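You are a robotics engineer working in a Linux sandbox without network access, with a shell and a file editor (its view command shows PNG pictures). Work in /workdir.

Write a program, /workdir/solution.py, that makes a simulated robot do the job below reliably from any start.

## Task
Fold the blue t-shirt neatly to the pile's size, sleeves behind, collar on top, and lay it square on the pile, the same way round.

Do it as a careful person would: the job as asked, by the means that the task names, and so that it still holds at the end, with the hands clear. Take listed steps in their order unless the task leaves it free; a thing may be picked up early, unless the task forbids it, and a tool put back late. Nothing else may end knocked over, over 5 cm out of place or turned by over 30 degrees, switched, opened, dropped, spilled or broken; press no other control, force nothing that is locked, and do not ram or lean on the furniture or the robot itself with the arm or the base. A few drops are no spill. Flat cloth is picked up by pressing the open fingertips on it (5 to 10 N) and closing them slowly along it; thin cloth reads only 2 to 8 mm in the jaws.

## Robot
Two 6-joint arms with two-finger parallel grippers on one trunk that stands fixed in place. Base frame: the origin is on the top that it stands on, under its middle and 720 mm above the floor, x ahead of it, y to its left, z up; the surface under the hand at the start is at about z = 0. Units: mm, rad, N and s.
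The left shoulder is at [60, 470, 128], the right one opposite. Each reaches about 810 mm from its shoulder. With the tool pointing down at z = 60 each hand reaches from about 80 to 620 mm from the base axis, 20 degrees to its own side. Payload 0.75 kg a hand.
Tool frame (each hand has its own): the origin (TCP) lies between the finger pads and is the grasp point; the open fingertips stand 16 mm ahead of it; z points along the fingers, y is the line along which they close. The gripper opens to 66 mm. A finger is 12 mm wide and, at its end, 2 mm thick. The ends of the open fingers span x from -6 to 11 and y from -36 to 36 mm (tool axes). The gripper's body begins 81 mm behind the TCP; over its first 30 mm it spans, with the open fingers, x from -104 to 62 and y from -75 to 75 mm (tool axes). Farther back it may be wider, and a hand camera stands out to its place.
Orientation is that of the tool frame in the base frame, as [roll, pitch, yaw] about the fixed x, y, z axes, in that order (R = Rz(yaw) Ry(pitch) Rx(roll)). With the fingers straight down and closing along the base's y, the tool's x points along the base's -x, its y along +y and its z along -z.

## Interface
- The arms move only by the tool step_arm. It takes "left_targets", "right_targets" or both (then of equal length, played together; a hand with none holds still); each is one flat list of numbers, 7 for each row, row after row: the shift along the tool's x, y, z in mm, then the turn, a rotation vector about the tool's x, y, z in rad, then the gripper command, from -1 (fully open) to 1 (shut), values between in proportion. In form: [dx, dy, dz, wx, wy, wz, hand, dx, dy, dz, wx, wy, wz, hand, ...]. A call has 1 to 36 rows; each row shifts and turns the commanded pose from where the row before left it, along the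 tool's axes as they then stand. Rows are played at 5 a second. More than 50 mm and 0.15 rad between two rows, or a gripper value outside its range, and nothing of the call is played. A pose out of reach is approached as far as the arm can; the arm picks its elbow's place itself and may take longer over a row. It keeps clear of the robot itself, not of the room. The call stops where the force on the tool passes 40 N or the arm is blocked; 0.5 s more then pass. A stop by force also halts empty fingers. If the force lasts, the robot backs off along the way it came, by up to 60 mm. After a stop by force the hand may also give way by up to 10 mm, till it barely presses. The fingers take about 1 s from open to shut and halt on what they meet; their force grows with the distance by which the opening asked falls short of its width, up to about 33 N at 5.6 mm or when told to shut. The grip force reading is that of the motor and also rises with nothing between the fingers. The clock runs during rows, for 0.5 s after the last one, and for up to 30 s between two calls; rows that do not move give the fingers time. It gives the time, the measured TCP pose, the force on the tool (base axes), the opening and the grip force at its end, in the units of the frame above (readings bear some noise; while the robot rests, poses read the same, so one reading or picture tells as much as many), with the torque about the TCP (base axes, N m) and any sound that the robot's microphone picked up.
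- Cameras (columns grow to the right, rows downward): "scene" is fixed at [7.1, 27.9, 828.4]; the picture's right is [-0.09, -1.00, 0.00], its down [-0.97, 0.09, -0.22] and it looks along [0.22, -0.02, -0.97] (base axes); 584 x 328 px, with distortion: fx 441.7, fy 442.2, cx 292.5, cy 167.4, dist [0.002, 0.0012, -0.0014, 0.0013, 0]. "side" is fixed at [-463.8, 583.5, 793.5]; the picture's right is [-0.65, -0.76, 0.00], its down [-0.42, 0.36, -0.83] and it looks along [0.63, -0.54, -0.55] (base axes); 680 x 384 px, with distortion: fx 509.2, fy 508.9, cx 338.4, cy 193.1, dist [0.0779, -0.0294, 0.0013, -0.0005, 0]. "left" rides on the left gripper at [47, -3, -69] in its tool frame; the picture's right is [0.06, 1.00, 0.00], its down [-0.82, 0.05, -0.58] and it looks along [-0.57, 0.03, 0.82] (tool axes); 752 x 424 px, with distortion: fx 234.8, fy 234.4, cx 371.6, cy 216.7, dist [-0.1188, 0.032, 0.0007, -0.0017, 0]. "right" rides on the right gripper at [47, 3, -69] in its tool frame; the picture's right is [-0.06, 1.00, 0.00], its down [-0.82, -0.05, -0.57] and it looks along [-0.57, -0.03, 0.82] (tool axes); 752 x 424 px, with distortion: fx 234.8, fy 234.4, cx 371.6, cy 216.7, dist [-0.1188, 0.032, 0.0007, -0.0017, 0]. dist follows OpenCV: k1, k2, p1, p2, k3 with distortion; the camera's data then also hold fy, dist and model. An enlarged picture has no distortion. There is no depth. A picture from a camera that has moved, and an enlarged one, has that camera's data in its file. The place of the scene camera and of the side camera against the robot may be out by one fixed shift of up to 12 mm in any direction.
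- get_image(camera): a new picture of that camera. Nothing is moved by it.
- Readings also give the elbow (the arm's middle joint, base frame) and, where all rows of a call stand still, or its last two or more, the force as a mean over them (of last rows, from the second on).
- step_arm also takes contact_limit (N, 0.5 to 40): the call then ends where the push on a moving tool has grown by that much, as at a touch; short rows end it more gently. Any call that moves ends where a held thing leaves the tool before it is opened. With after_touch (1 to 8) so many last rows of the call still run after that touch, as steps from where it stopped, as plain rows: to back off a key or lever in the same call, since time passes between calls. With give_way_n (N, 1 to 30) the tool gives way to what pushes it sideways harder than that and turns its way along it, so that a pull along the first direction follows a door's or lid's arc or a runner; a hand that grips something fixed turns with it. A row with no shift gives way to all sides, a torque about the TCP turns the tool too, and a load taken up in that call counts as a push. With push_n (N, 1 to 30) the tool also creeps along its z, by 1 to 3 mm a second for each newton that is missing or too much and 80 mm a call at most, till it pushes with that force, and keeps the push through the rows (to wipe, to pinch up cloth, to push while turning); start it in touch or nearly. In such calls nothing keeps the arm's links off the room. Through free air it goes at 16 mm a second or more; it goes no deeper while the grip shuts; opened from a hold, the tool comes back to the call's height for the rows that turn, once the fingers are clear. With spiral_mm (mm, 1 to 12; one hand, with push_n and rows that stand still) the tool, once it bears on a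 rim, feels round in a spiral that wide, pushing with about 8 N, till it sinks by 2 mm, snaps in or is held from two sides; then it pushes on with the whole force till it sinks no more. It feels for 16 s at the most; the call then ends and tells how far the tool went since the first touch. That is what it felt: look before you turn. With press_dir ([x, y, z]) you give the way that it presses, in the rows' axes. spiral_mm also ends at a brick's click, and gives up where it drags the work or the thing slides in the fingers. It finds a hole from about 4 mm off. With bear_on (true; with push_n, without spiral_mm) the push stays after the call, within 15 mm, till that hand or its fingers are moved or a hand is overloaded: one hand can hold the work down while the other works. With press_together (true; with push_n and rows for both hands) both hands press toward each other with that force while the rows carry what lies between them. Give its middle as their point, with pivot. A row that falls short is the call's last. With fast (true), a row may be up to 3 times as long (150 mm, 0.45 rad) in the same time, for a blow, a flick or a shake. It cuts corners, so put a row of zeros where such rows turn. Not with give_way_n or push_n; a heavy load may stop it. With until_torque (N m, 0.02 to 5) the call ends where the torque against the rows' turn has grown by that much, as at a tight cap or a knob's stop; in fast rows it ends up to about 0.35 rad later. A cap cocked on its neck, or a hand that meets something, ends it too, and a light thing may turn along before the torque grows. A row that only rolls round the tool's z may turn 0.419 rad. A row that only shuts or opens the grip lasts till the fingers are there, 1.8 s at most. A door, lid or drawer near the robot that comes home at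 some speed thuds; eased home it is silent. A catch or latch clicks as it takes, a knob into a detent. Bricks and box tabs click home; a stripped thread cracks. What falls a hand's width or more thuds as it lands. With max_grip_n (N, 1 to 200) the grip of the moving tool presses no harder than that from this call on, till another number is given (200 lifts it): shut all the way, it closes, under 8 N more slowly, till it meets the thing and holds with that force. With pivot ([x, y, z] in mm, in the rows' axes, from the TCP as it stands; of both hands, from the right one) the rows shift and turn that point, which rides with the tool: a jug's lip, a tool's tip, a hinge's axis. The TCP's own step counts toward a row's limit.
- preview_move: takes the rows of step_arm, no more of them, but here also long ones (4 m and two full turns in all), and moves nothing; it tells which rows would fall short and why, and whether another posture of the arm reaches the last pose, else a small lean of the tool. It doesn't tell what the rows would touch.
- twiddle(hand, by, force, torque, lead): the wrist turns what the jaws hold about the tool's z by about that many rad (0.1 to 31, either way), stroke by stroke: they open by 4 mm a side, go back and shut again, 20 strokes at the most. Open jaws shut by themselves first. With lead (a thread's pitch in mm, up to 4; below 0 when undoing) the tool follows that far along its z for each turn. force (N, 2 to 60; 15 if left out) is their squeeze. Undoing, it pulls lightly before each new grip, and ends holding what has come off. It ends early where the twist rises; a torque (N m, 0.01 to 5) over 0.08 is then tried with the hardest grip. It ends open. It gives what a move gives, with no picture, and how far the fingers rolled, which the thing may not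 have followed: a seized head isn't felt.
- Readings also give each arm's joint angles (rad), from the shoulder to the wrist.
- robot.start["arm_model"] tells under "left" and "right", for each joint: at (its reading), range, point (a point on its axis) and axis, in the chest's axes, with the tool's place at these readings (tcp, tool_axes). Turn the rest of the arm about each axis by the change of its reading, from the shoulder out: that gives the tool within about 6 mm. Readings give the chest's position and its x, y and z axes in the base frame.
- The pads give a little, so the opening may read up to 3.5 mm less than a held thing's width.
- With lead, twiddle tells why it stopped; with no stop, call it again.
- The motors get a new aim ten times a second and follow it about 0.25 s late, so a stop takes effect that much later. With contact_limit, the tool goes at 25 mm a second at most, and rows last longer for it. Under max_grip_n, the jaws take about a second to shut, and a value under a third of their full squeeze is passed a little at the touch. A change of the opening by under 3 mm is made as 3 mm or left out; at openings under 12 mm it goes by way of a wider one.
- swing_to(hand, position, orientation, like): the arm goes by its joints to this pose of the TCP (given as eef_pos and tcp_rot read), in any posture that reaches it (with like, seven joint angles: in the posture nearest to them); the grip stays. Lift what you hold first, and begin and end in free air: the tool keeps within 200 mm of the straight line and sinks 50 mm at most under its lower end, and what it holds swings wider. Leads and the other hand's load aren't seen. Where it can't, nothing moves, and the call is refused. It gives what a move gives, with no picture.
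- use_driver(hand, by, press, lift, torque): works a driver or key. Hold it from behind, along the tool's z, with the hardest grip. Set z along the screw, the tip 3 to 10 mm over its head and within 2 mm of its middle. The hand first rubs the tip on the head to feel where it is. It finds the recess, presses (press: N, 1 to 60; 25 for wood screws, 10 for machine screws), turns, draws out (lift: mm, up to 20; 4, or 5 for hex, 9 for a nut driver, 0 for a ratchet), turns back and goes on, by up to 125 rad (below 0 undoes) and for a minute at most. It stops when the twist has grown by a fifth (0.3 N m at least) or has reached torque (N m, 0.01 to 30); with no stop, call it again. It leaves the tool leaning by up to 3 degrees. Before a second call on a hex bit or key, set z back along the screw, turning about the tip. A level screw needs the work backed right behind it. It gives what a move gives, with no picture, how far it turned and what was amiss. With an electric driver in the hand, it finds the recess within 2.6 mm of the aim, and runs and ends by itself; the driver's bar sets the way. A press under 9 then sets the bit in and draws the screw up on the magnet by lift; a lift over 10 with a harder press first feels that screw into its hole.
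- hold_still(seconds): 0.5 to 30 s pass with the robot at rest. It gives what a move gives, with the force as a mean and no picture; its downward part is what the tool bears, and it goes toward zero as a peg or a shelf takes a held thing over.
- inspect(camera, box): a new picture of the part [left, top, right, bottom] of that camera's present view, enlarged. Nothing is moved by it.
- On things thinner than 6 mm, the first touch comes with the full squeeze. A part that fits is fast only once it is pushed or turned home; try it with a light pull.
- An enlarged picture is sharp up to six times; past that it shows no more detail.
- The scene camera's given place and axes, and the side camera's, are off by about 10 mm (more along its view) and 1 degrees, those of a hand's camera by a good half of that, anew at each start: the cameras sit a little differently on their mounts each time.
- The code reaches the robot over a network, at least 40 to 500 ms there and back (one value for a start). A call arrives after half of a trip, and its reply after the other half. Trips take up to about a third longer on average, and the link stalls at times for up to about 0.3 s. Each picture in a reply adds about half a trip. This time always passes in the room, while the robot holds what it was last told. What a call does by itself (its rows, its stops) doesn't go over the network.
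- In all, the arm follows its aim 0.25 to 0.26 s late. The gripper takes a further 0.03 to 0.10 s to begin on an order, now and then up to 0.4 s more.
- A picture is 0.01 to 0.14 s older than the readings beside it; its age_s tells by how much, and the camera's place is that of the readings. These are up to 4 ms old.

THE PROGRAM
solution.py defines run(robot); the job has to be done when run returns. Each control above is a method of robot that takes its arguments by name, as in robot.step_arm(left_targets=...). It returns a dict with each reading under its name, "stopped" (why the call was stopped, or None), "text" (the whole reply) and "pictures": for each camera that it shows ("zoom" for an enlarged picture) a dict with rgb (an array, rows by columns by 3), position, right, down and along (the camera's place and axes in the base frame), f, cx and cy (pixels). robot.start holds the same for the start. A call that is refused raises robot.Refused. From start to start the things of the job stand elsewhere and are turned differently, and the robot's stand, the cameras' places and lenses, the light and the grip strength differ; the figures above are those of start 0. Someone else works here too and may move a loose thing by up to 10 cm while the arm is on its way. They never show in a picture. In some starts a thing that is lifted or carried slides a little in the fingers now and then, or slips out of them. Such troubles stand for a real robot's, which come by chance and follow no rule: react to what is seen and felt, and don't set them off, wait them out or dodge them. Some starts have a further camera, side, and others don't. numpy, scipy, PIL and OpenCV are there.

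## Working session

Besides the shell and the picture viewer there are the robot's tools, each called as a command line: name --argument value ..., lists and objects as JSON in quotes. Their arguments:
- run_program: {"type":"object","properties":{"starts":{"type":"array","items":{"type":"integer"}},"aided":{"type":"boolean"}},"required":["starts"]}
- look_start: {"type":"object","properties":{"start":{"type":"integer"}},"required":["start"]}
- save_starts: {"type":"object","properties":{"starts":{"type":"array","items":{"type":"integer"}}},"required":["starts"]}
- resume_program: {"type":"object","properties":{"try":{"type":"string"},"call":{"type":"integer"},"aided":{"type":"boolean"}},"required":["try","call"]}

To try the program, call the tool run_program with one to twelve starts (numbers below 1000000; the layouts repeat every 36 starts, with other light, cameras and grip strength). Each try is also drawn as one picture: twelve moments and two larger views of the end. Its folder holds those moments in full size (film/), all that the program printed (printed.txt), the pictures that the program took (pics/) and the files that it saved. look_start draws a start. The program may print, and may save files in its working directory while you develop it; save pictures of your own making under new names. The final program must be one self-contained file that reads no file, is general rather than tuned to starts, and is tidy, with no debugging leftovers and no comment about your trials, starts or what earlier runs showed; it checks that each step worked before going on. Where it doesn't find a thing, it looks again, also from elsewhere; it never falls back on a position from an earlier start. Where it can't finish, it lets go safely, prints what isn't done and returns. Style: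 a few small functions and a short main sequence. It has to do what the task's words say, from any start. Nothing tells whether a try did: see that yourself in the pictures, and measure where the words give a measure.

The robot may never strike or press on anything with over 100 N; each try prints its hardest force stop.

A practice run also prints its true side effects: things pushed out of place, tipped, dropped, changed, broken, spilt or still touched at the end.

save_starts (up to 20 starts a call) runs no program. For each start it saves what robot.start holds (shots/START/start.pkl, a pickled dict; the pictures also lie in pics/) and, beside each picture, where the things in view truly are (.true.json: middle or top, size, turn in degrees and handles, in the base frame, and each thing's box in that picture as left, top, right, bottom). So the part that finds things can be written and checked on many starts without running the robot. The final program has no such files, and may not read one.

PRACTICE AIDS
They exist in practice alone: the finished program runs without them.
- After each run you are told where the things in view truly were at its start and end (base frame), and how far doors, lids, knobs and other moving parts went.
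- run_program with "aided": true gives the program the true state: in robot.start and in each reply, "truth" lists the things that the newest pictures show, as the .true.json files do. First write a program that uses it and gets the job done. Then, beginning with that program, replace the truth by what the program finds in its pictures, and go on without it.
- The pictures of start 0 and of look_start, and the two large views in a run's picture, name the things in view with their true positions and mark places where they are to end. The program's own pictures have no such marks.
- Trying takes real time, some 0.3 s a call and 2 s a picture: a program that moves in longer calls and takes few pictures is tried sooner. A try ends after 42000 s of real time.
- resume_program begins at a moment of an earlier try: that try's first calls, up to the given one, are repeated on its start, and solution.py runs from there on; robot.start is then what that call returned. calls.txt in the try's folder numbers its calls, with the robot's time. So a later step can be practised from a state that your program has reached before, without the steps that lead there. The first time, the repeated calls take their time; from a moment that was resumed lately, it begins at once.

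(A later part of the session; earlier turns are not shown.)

View /workdir/view/s0.png

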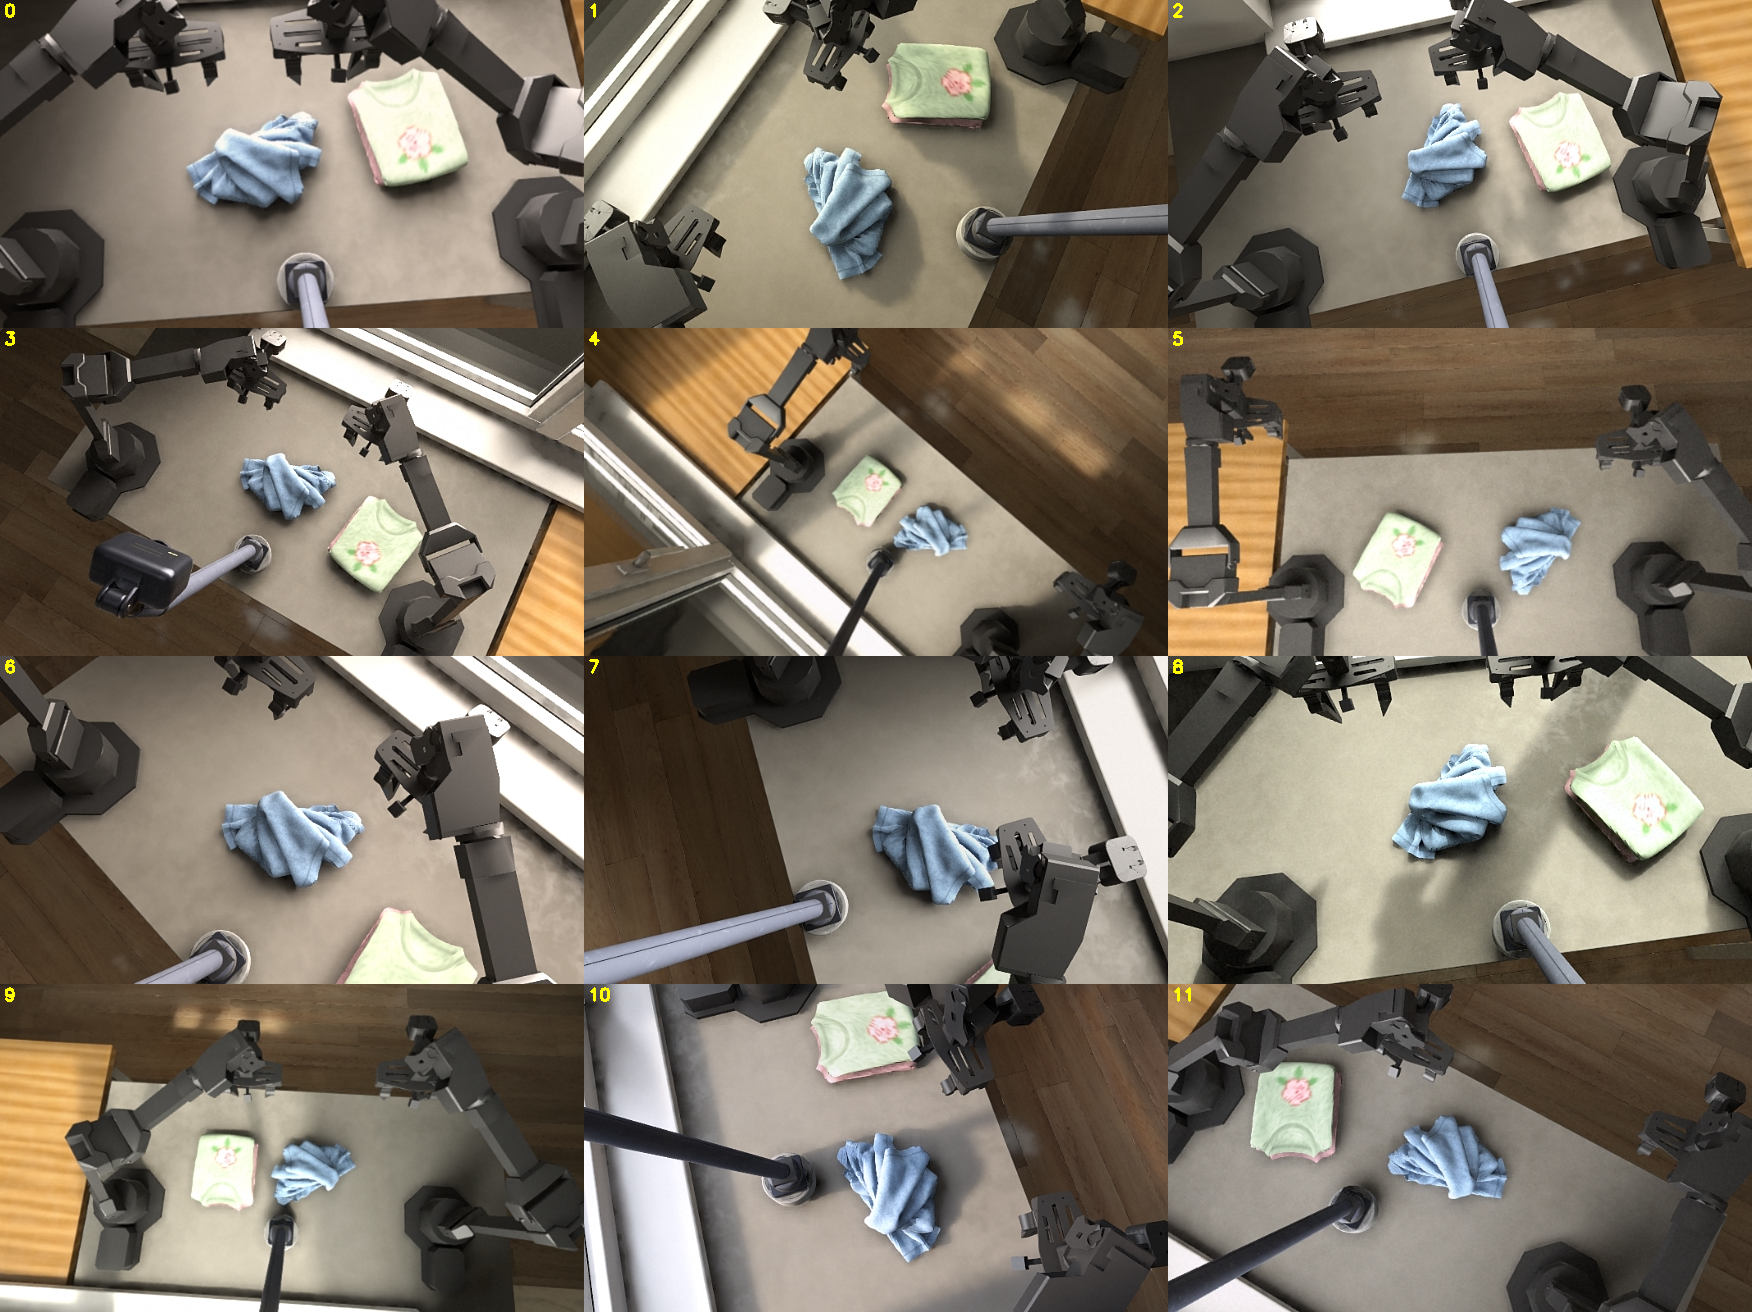

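View /workdir/view/s12.png

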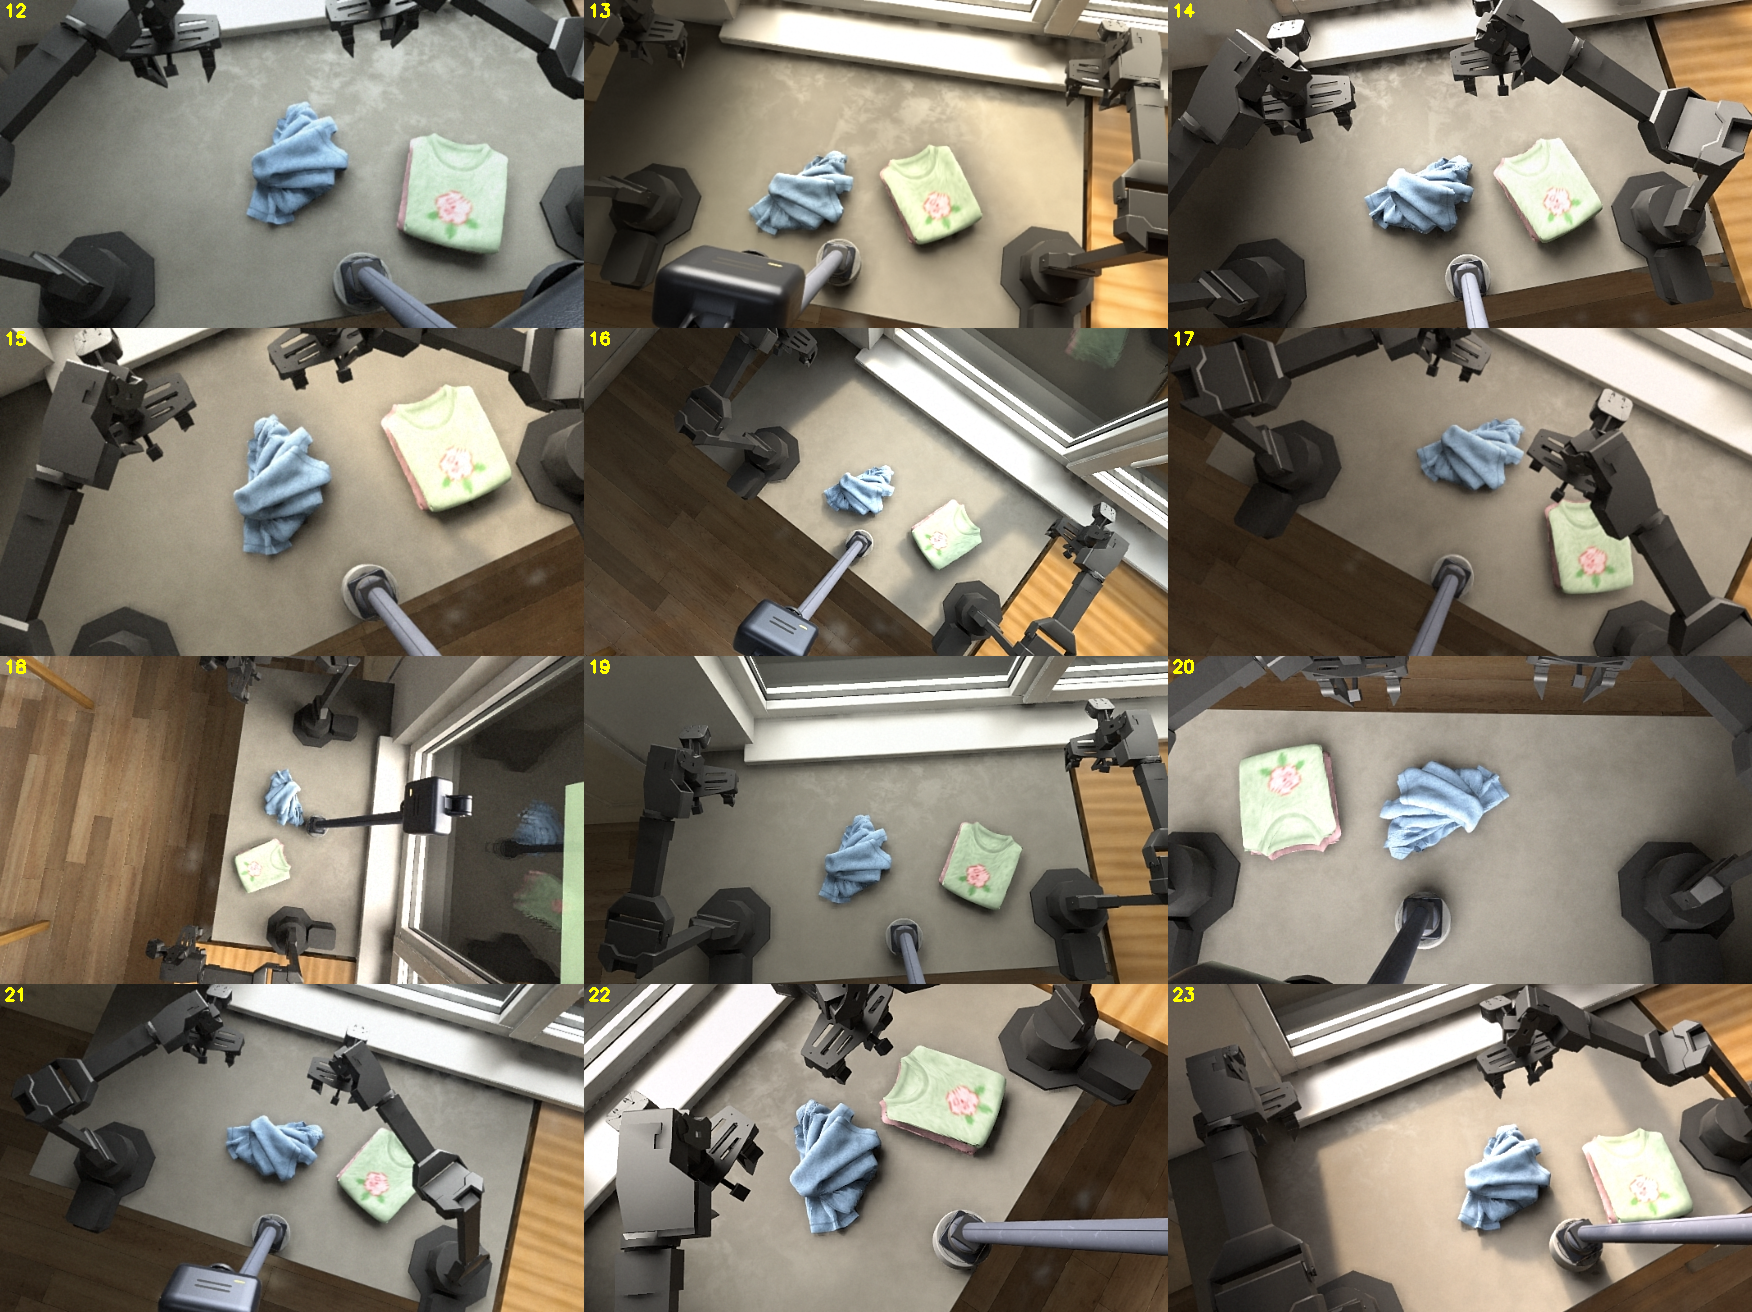

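View /workdir/view/s24.png

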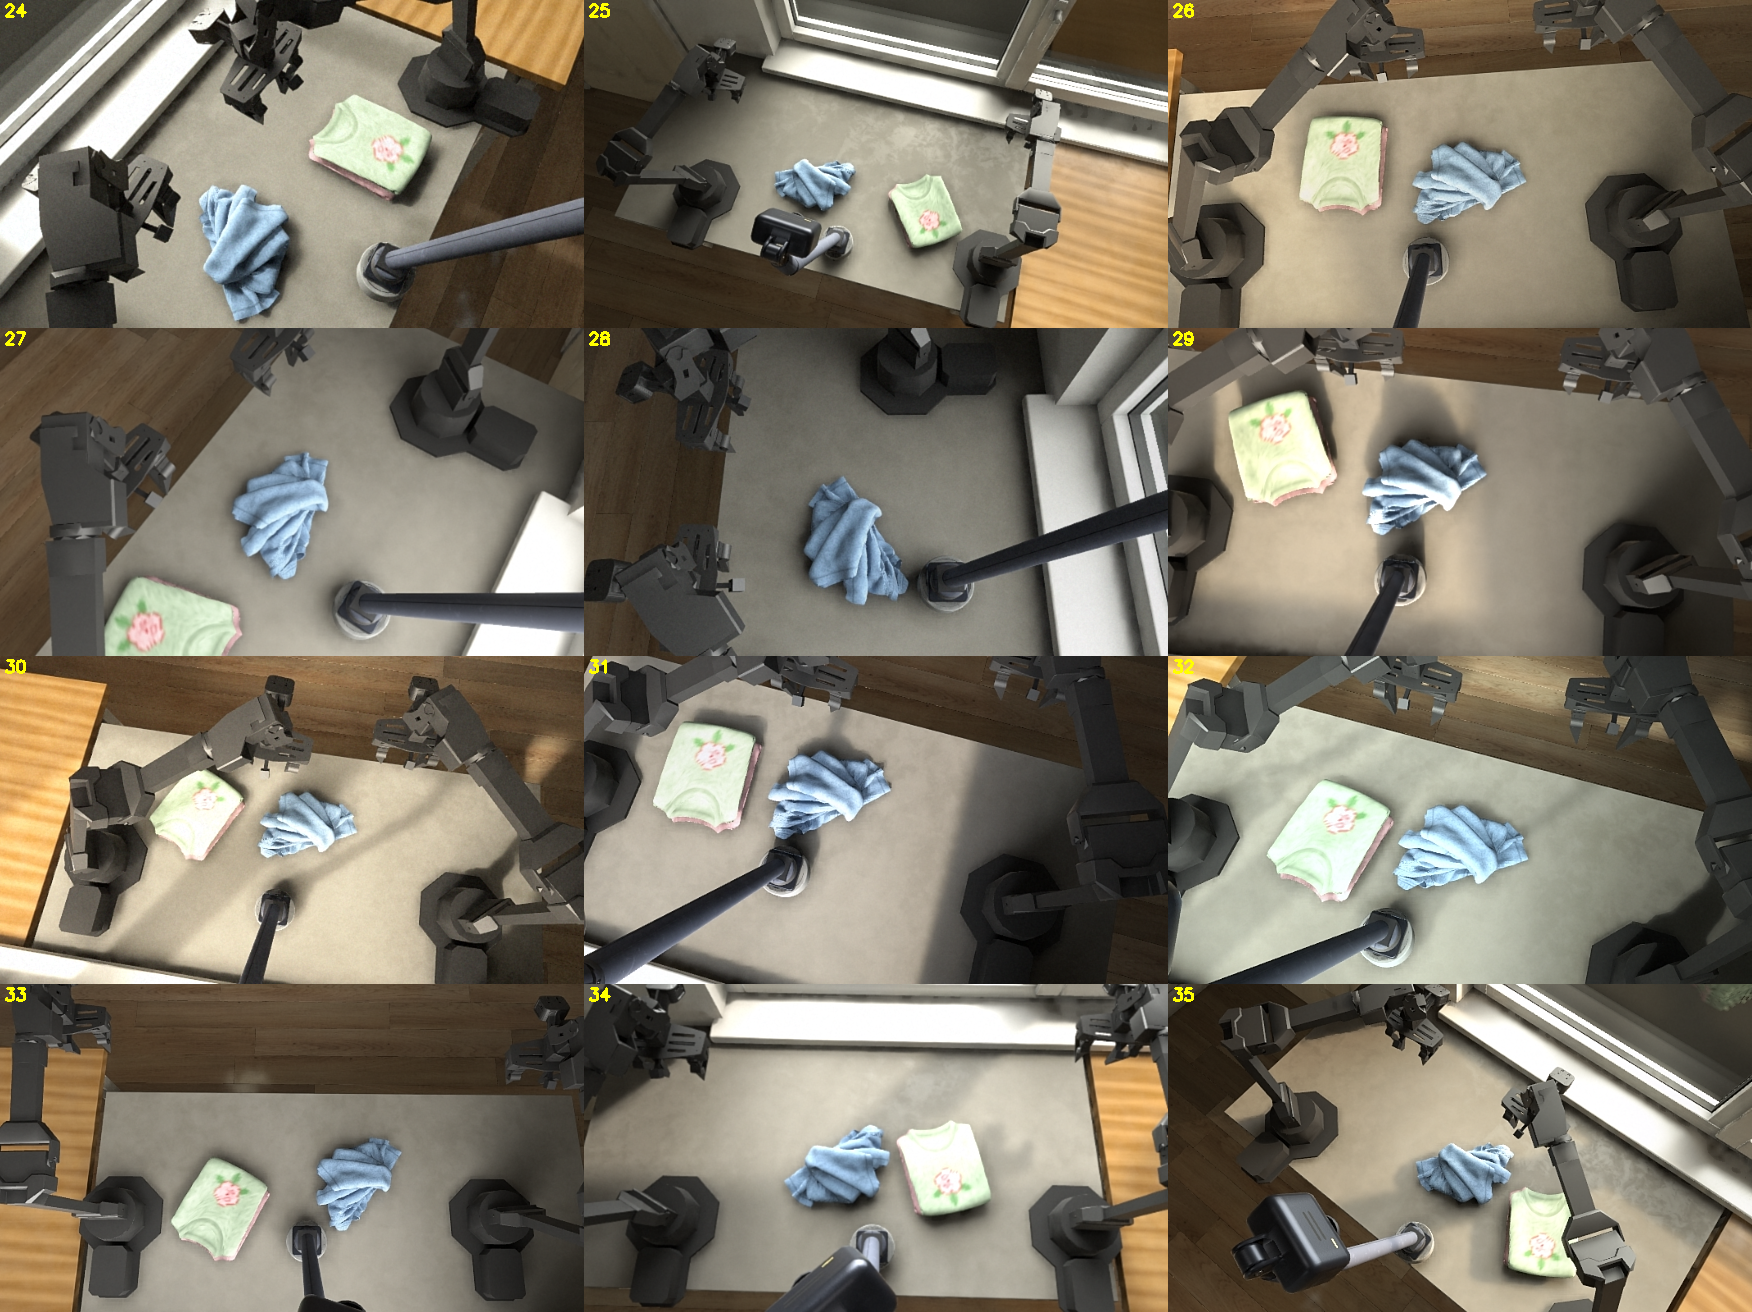

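View /workdir/view/srep.png

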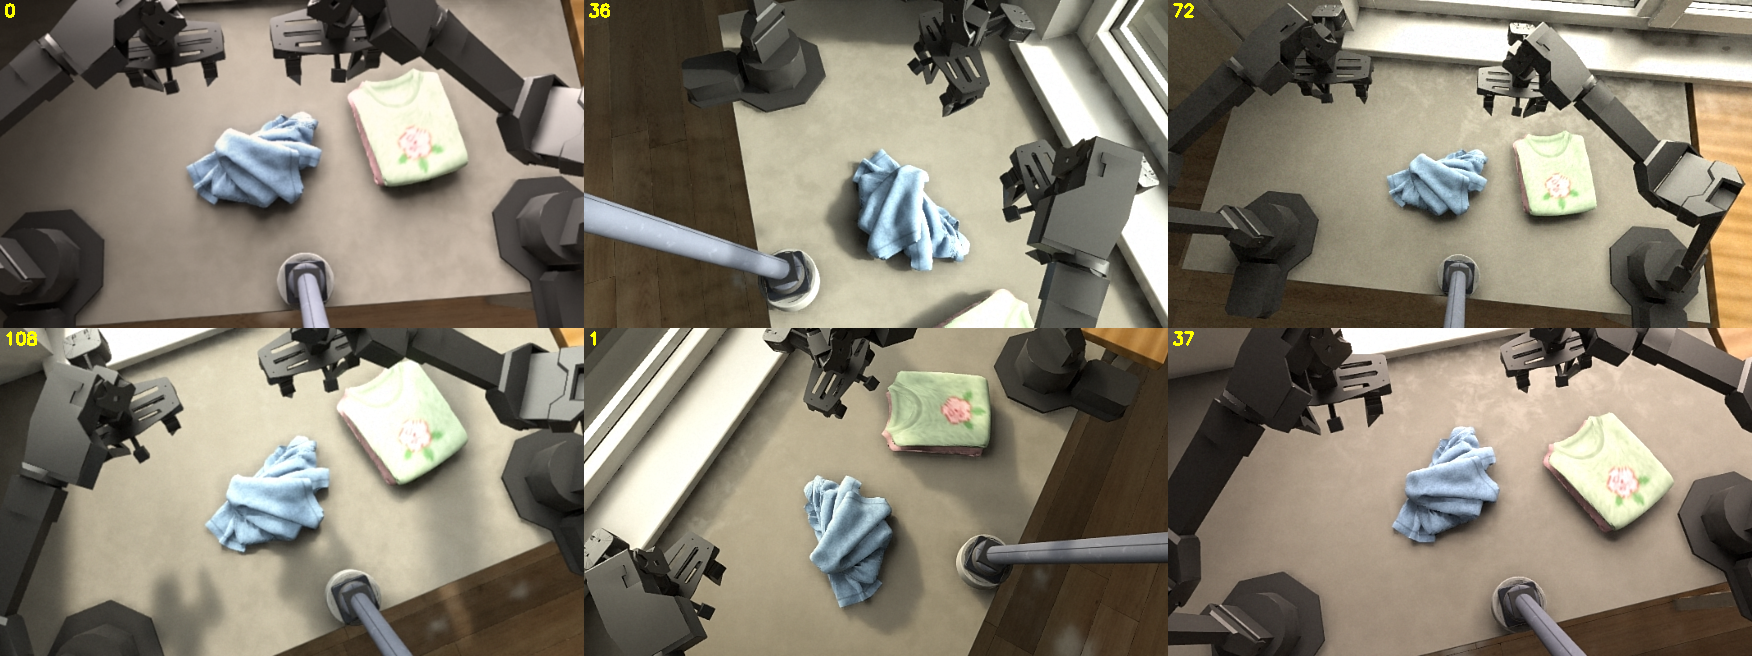

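```bash
cd /workdir/dev; cat > geo.py <<'E'
import numpy as np, cv2, pickle, json
def project(cam,P):
    P=np.asarray(P,float)-np.asarray(cam['position'])
    x=P@np.asarray(cam['right']);y=P@np.asarray(cam['down']);z=P@np.asarray(cam['along'])
    z=np.maximum(z,1e-3)
    x=x/z;y=y/z
    d=cam.get('dist')
    if d is not None:
        k1,k2,p1,p2,k3=d; r=x*x+y*y; g=1+k1*r+k2*r*r+k3*r**3
        x,y=x*g+2*p1*x*y+p2*(r+2*x*x),y*g+p1*(r+2*y*y)+2*p2*x*y
    return np.stack([cam['f']*x+cam['cx'],cam.get('fy',cam['f'])*y+cam['cy']],-1)
def topview(cam,x0=-300,x1=700,y0=-800,y1=800,s=2.5,z=0,rgb=None):
    xs=np.arange(x1,x0,-s);ys=np.arange(y1,y0,-s)
    X,Y=np.meshgrid(xs,ys,indexing='ij')
    uv=project(cam,np.stack([X,Y,np.full_like(X,z)],-1)).astype(np.float32)
    return cv2.remap(cam['rgb'] if rgb is None else rgb,uv[...,0],uv[...,1],cv2.INTER_LINEAR)
def load(s): return pickle.load(open(f'/workdir/shots/{s}/start.pkl','rb'))
E
python3 -c "
from geo import *
from sheet import *
for a in range(0,36,12):
    ims=[]
    for s in range(a,a+12):
        d=load(s); t=topview(d['pictures']['scene'])[...,::-1].copy()
        for x in range(-200,700,100): cv2.line(t,(0,int((700-x)/2.5)),(12,int((700-x)/2.5)),(0,0,255) if x==0 else (255,255,0),1)
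        ims.append(t)
    sheet(ims,3,f'../view/t{a}.png',list(range(a,a+12)),scale=0.9)
for s in range(36):
    t=json.load(open(f'../shots/{s}/pics/000_scene.true.json'))['things'][0]
    c=np.array(t['centre']);oc=np.array(t['own_corners'])-c;n=np.array(t['neck'])-c
    a=np.arctan2(oc[3][1]-oc[2][1],oc[3][0]-oc[2][0])
    R=np.array([[np.cos(a),np.sin(a),0],[-np.sin(a),np.cos(a),0],[0,0,1]])
    d=load(s)
    print(s,round(np.degrees(a)),(oc@R.T).round().astype(int).tolist(),(n@R.T).round(),list(d['pictures']), d['pictures']['side']['position'] if 'side' in d['pictures'] else '')
"
```

```text
0 93 [[26, 32, -23], [-34, 9, 14], [-108, 15, -7], [116, 15, -24]] [-90. -95. -20.] ['scene', 'right', 'left', 'side'] [-463.8  583.5  793.5]
1 117 [[26, 31, -23], [-34, 8, 14], [-109, 14, -7], [116, 14, -24]] [-89. -96. -20.] ['scene', 'right', 'left', 'side'] [  31.3 -401.6  665.6]
2 124 [[26, 31, -23], [-34, 8, 14], [-110, 14, -7], [115, 14, -24]] [-91. -95. -20.] ['scene', 'right', 'left', 'side'] [-410.1  708.3  696.2]
3 89 [[26, 31, -23], [-34, 9, 14], [-108, 15, -7], [116, 15, -24]] [-90. -95. -20.] ['scene', 'right', 'left', 'side'] [-196.8  462.8  585.5]
4 -70 [[26, 31, -23], [-33, 9, 14], [-109, 14, -7], [117, 14, -24]] [-90. -95. -20.] ['scene', 'right', 'left', 'side'] [817.4 213.5 828.6]
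5 -61 [[26, 31, -23], [-34, 9, 14], [-108, 14, -7], [116, 14, -24]] [-90. -96. -20.] ['scene', 'right', 'left', 'side'] [678.6 189.4 909.1]
6 111 [[26, 31, -23], [-34, 8, 13], [-109, 15, -7], [116, 15, -24]] [-89. -97. -20.] ['scene', 'right', 'left', 'side'] [577.2 272.  667.5]
7 128 [[26, 32, -23], [-33, 9, 14], [-108, 14, -7], [116, 14, -24]] [-89. -95. -20.] ['scene', 'right', 'left', 'side'] [-143.2  461.8  643.8]
8 117 [[26, 30, -23], [-34, 9, 14], [-108, 14, -7], [117, 14, -24]] [-91. -96. -20.] ['scene', 'right', 'left', 'side'] [551.2  85.  744.8]
9 -79 [[26, 32, -23], [-34, 10, 14], [-108, 15, -7], [116, 15, -24]] [-89. -95. -20.] ['scene', 'right', 'left', 'side'] [ 714.9 -401.1 1014.2]
10 -92 [[27, 31, -23], [-33, 10, 14], [-108, 15, -7], [117, 15, -24]] [-90. -95. -20.] ['scene', 'right', 'left', 'side'] [ 693.8 -154.3  595.2]
11 -94 [[26, 31, -23], [-34, 9, 14], [-108, 14, -7], [116, 14, -24]] [-90. -96. -20.] ['scene', 'right', 'left', 'side'] [ 647.3 -258.8  776.4]
12 133 [[25, 31, -23], [-34, 9, 14], [-109, 14, -7], [116, 14, -24]] [-90. -96. -20.] ['scene', 'right', 'left', 'side'] [549.4 124.6 745.7]
13 117 [[26, 31, -23], [-34, 8, 14], [-109, 14, -7], [116, 14, -24]] [-90. -96. -20.] ['scene', 'right', 'left', 'side'] [-602.6  181.   638.8]
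14 85 [[26, 31, -23], [-34, 9, 13], [-109, 14, -7], [116, 14, -24]] [-90. -95. -20.] ['scene', 'right', 'left', 'side'] [ 610.3 -159.3  641.4]
15 131 [[26, 32, -23], [-33, 9, 14], [-109, 14, -7], [116, 14, -24]] [-90. -95. -20.] ['scene', 'right', 'left', 'side'] [-170.5 -446.9 1004. ]
16 130 [[25, 31, -23], [-34, 8, 14], [-109, 14, -7], [115, 14, -24]] [-90. -95. -20.] ['scene', 'right', 'left', 'side'] [-837.3  250.5  944.2]
17 117 [[26, 31, -23], [-34, 9, 14], [-108, 14, -7], [117, 14, -24]] [-91. -96. -20.] ['scene', 'right', 'left', 'side'] [ 592.7 -243.7  617.4]
18 -87 [[26, 32, -23], [-34, 9, 14], [-108, 14, -7], [116, 14, -24]] [-90. -95. -20.] ['scene', 'right', 'left', 'side'] [821.9 -56.6 821. ]
19 133 [[25, 31, -23], [-34, 9, 14], [-109, 14, -7], [116, 14, -24]] [-91. -96. -20.] ['scene', 'right', 'left', 'side'] [ 225.3 -796.3  699.8]
20 -78 [[25, 31, -23], [-34, 8, 14], [-108, 15, -7], [116, 15, -24]] [-90. -96. -20.] ['scene', 'right', 'left', 'side'] [550.  -19.8 746. ]
21 90 [[26, 31, -23], [-34, 9, 14], [-108, 15, -7], [116, 15, -24]] [-91. -95. -20.] ['scene', 'right', 'left', 'side'] [621.6  63.1 679.7]
22 115 [[26, 32, -23], [-34, 9, 14], [-109, 15, -7], [116, 15, -24]] [-90. -95. -20.] ['scene', 'right', 'left', 'side'] [-371.3 -600.1  774.3]
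23 110 [[26, 31, -23], [-33, 9, 14], [-108, 14, -7], [116, 14, -24]] [-90. -96. -20.] ['scene', 'right', 'left', 'side'] [ 124.8 -255.5  783.8]
24 121 [[26, 31, -23], [-34, 9, 14], [-109, 14, -7], [115, 14, -24]] [-90. -95. -20.] ['scene', 'right', 'left', 'side'] [593.8 280.2 599.4]
25 93 [[25, 32, -23], [-34, 10, 14], [-108, 15, -7], [116, 15, -24]] [-89. -95. -20.] ['scene', 'right', 'left', 'side'] [-58.2 596.1 810. ]
26 -92 [[26, 32, -23], [-33, 9, 14], [-109, 15, -7], [117, 15, -24]] [-89. -96. -20.] ['scene', 'right', 'left', 'side'] [ 729.8 -446.9 1043.6]
27 -94 [[26, 31, -23], [-34, 8, 13], [-108, 14, -7], [116, 14, -24]] [-90. -96. -20.] ['scene', 'right', 'left', 'side'] [ 844.1 -374.8  868.1]
28 -80 [[26, 31, -23], [-34, 8, 14], [-108, 14, -7], [116, 14, -24]] [-89. -96. -20.] ['scene', 'right', 'left', 'side'] [ 733.5 -190.9  552.5]
29 -74 [[26, 31, -23], [-34, 9, 14], [-108, 14, -7], [116, 14, -24]] [-90. -96. -20.] ['scene', 'right', 'left', 'side'] [ 592.7 -441.7  625.7]
30 -86 [[25, 31, -23], [-33, 8, 14], [-109, 15, -7], [115, 15, -24]] [-90. -95. -20.] ['scene', 'right', 'left', 'side'] [918.7 145.3 842.8]
31 -69 [[26, 31, -23], [-33, 8, 13], [-108, 13, -7], [116, 13, -24]] [-90. -96. -20.] ['scene', 'right', 'left', 'side'] [ 663.9 -503.4  631. ]
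32 -79 [[26, 32, -23], [-34, 10, 14], [-108, 15, -7], [116, 15, -24]] [-90. -96. -20.] ['scene', 'right', 'left', 'side'] [1032.5   70.1  784.9]
33 -57 [[25, 31, -23], [-35, 9, 13], [-107, 15, -9], [115, 15, -24]] [-90. -95. -20.] ['scene', 'right', 'left', 'side'] [186.4 734.2 802.5]
34 107 [[25, 31, -23], [-34, 8, 14], [-109, 14, -7], [116, 14, -24]] [-90. -96. -20.] ['scene', 'right', 'left', 'side'] [ 143.6 -901.6 1108.9]
35 120 [[26, 31, -23], [-34, 8, 14], [-108, 14, -7], [116, 14, -24]] [-90. -96. -20.] ['scene', 'right', 'left', 'side'] [125.4 545.4 690.6]
```

View /workdir/view/t0.png

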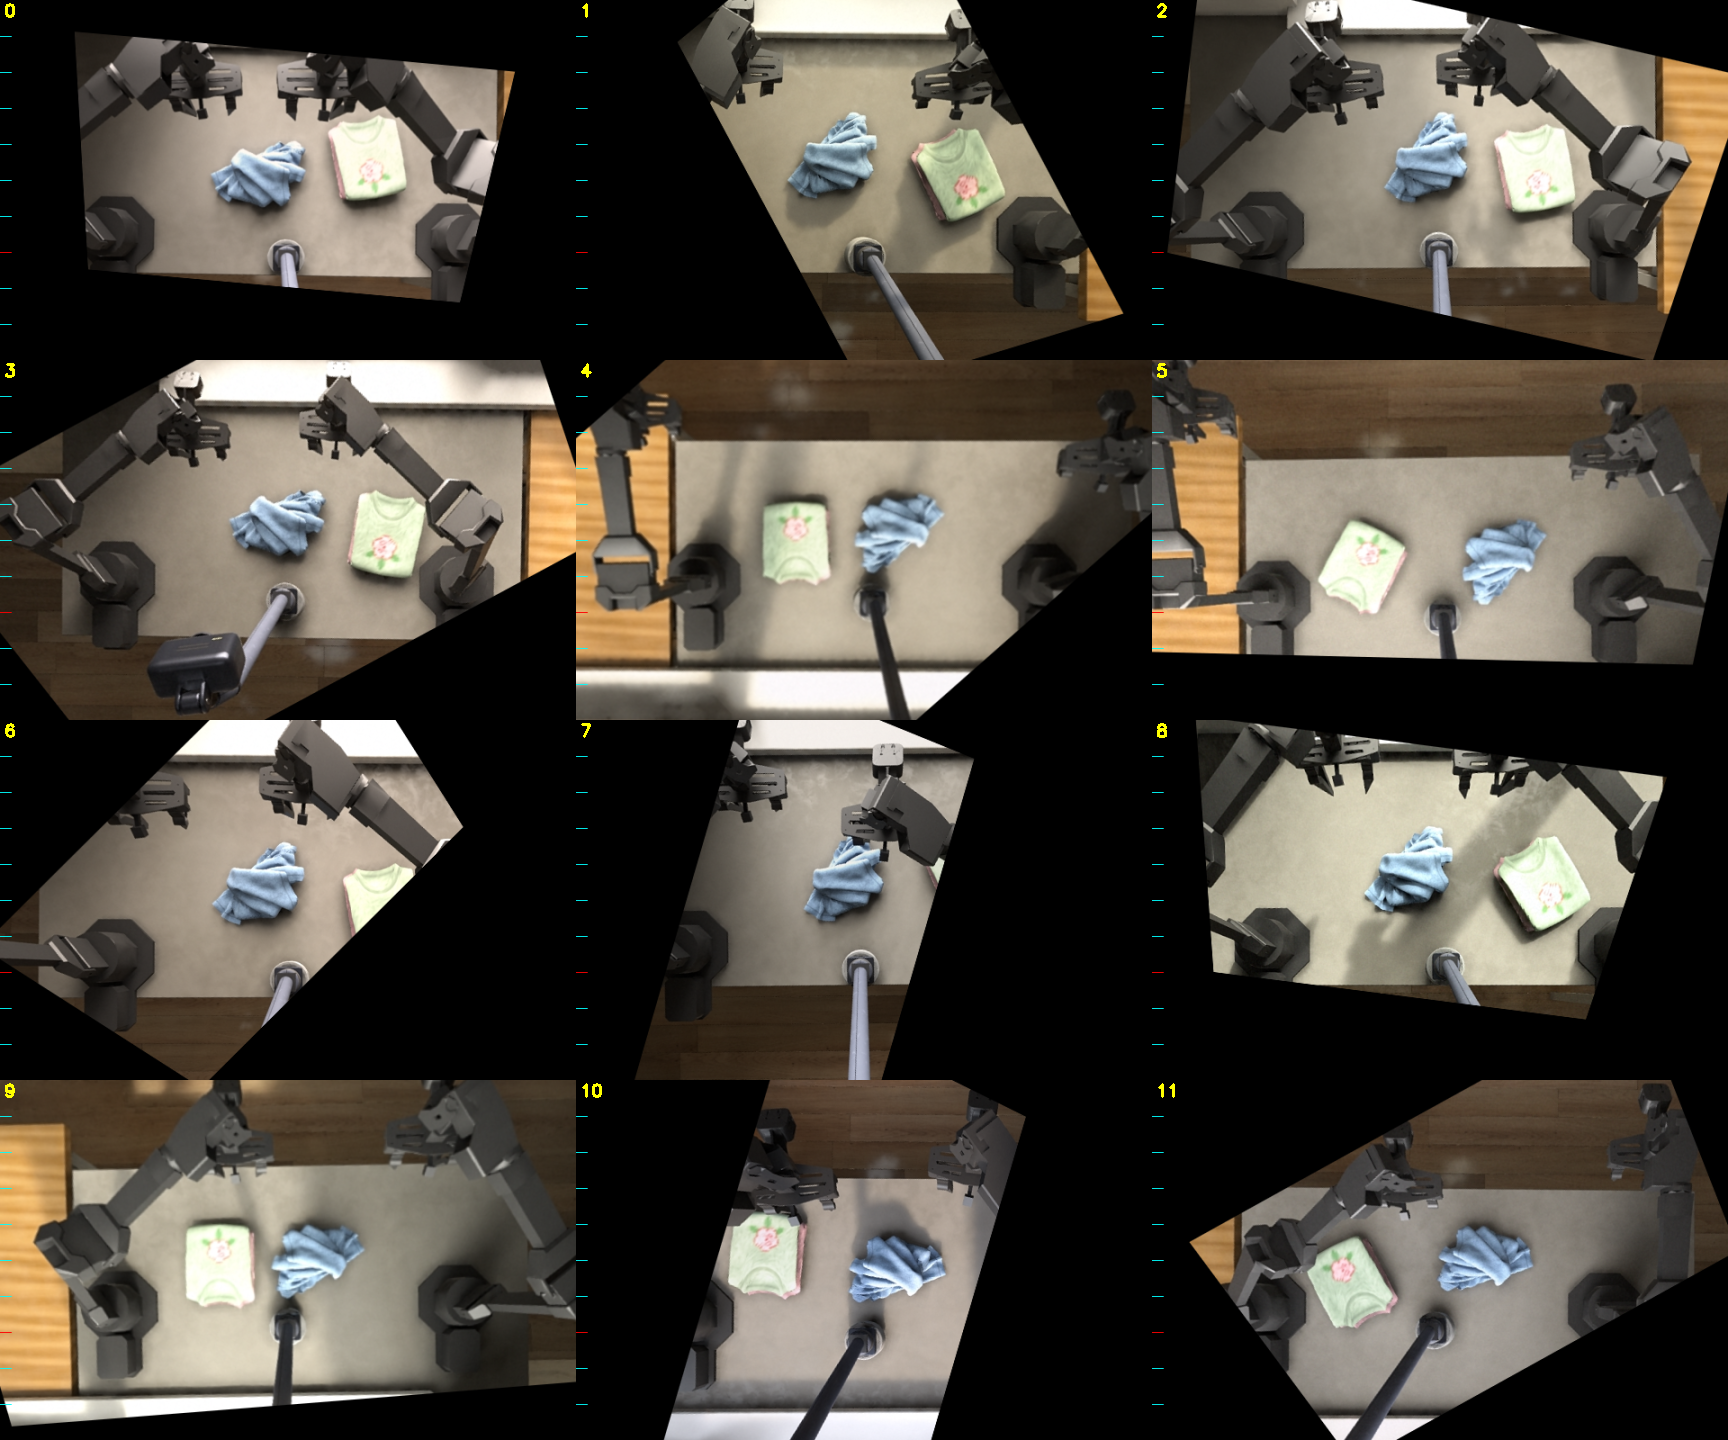

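View /workdir/view/t24.png

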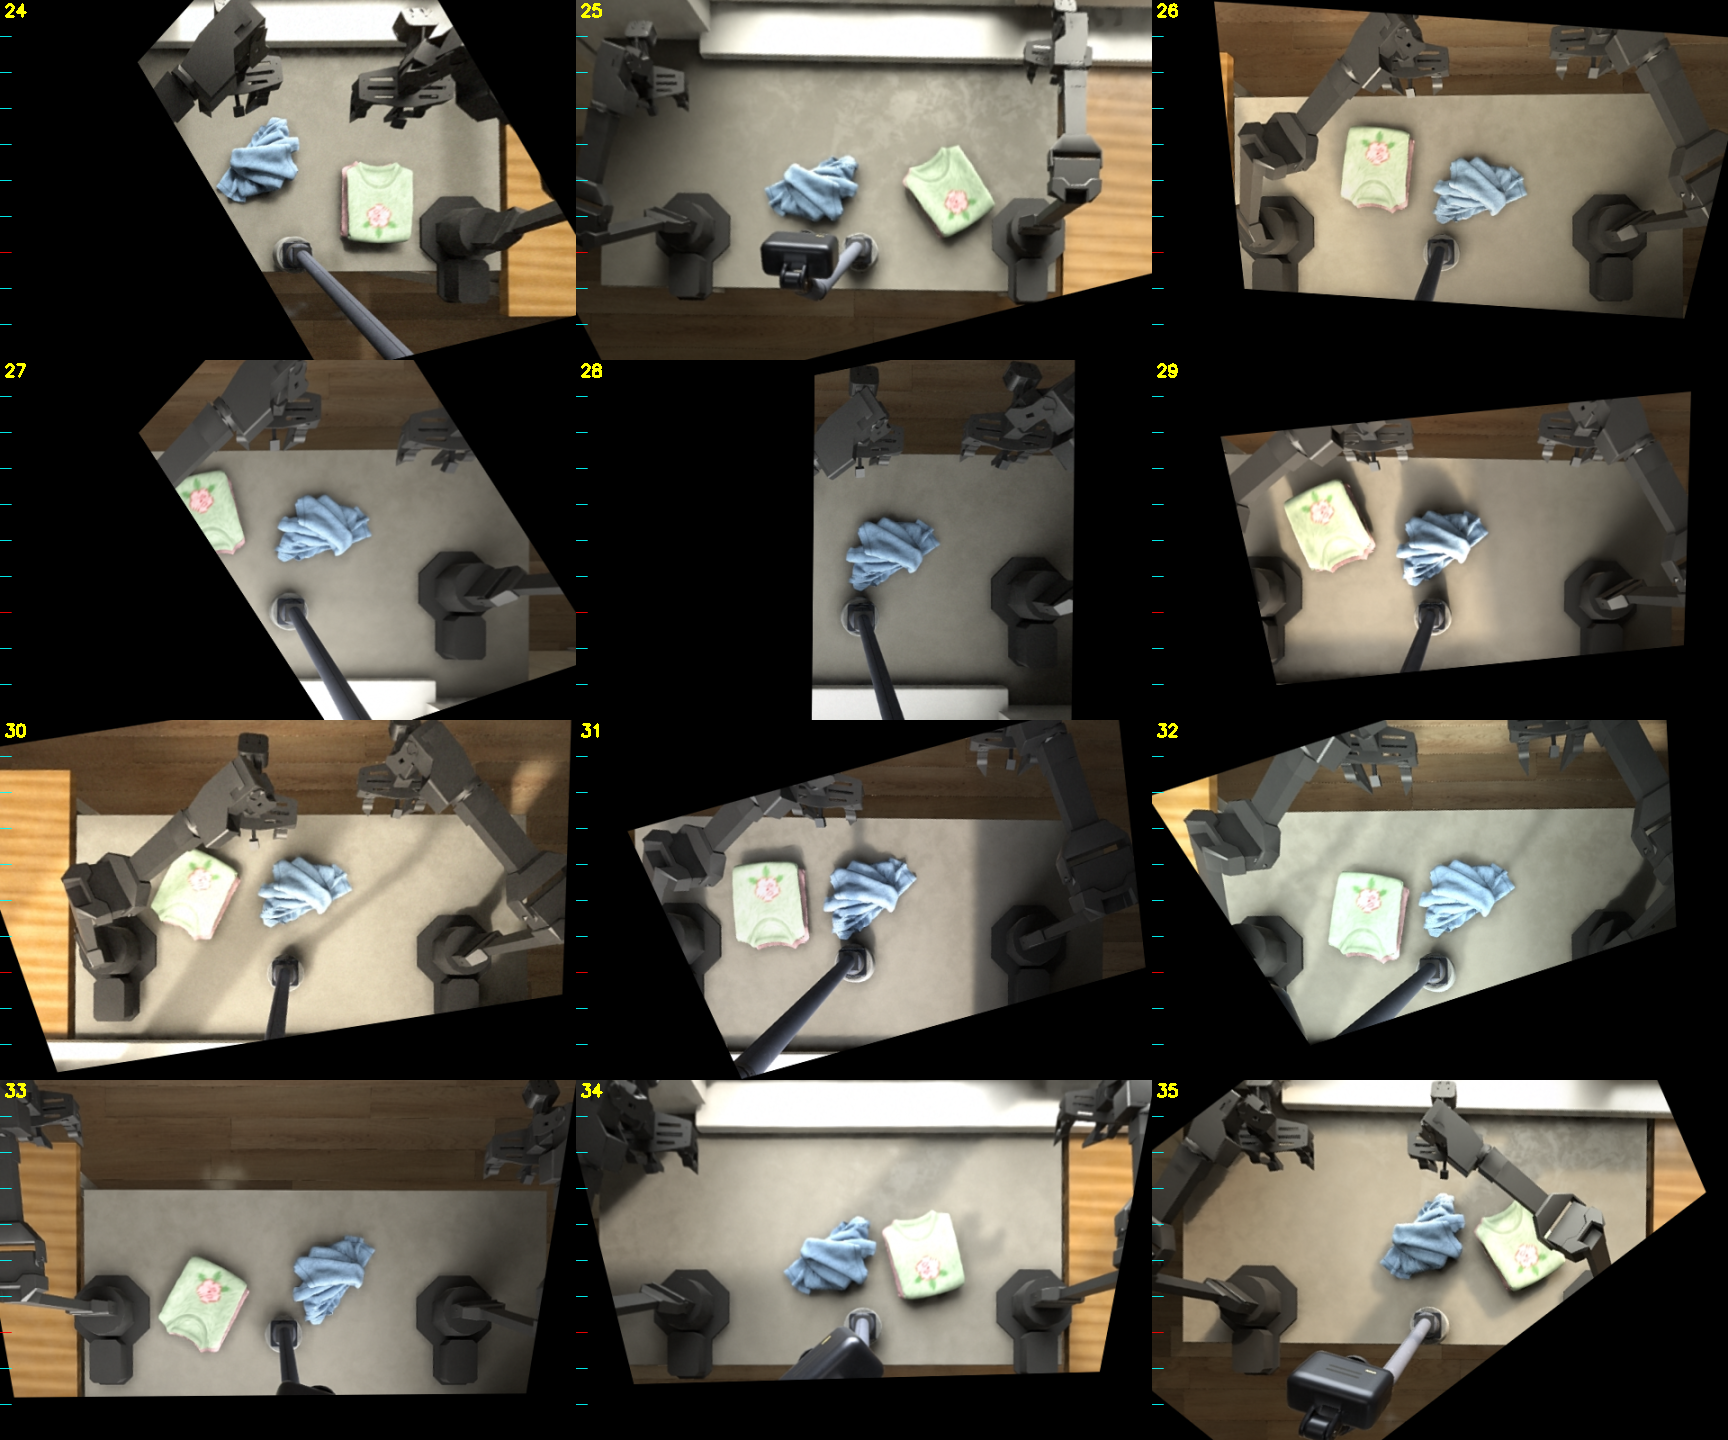

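```bash
cd /workdir; cat > solution.py <<'E'
import numpy as np, cv2, time, pickle
from scipy.spatial.transform import Rotation as Rot
def down(yaw): return Rot.from_euler('z',yaw).as_matrix()@np.diag([-1.,1,-1])
def run(robot):
    st={'r':robot.start}
    cmd={h:[np.array(robot.start[h+'_eef_pos']),Rot.from_euler('xyz',robot.start[h+'_tcp_rot']).as_matrix(),-1] for h in ('left','right')}
    def show(tag,r,t0):
        print(tag,'wall %.1f'%(time.time()-t0),'clock',r.get('clock'),r['stopped'],list(r.get('pictures',{})))
        for h in cmd:
            if h+'_eef_pos' in r: print('   ',h,cmd[h][0].round(1),r[h+'_eef_pos'],r[h+'_tcp_rot'],r[h+'_force'],r[h+'_gripper_width'],r[h+'_grip_force'],r[h+'_joint angles'])
        if 'truth' in r: print('   ',[t for t in r['truth'] if 'blue' in t['name']])
    def move(tag,step=40,n=None,opts={},**goals):
        N=n or 1
        for h,(p,R,g) in goals.items():
            a=Rot.from_matrix(cmd[h][1].T@R).magnitude()
            N=max(N,int(np.ceil(np.linalg.norm(np.array(p)-cmd[h][0])/step)),int(np.ceil(a/0.14)))
        kw={}
        for h,(p,R,g) in goals.items():
            w=Rot.from_matrix(cmd[h][1].T@R).as_rotvec()/N; d=(np.array(p)-cmd[h][0])/N; Rc=cmd[h][1]; rows=[]
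            for i in range(N):
                rows+=list(Rc.T@d)+list(w)+[g]; Rc=Rc@Rot.from_rotvec(w).as_matrix()
            kw[h+'_targets']=[float(x) for x in rows]; cmd[h]=[np.array(p,float),R,g]
        t0=time.time(); r=robot.step_arm(**kw,**opts); show(tag,r,t0); st['r']=r; return r
    print([a for a in dir(robot) if not a.startswith('_')])
    r=move('park',left=([330,420,250],down(0),-1),right=([330,-420,250],down(0),-1))
    print(r['text']); print(list(r))
    t0=time.time(); r=robot.get_image(camera='scene'); show('img',r,t0); print(r['text'])
    t0=time.time(); r=robot.inspect(camera='scene',box=[170,90,340,220]); show('img',r,t0); print(r['text']); print({k:(v.shape if k=='rgb' else v) for k,v in r['pictures']['zoom'].items()})
    move('over',left=([208,180,100],down(0),-1))
    move('down',left=([208,180,30],down(0),-1))
    robot.get_image(camera='left')
    r=move('touch',step=5,left=([208,180,0],down(0),-1),opts=dict(contact_limit=6))
    print(r['text'])
    r=move('still',n=2,left=(cmd['left'][0],down(0),-1))
    r=move('close',n=8,left=(cmd['left'][0],down(0),1),opts=dict(push_n=7))
    print(r['text'])
    robot.get_image(camera='left')
    p=np.array(r['left_eef_pos']); cmd['left'][0]=p
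    r=move('lift',left=([300,150,480],down(0),1))
    for c in ('scene','side','left','right'):
        t0=time.time(); r=robot.get_image(camera=c); show('img',r,t0)
    t0=time.time(); r=robot.hold_still(seconds=3); show('hold',r,t0)
E
```

```text
(no output)
```

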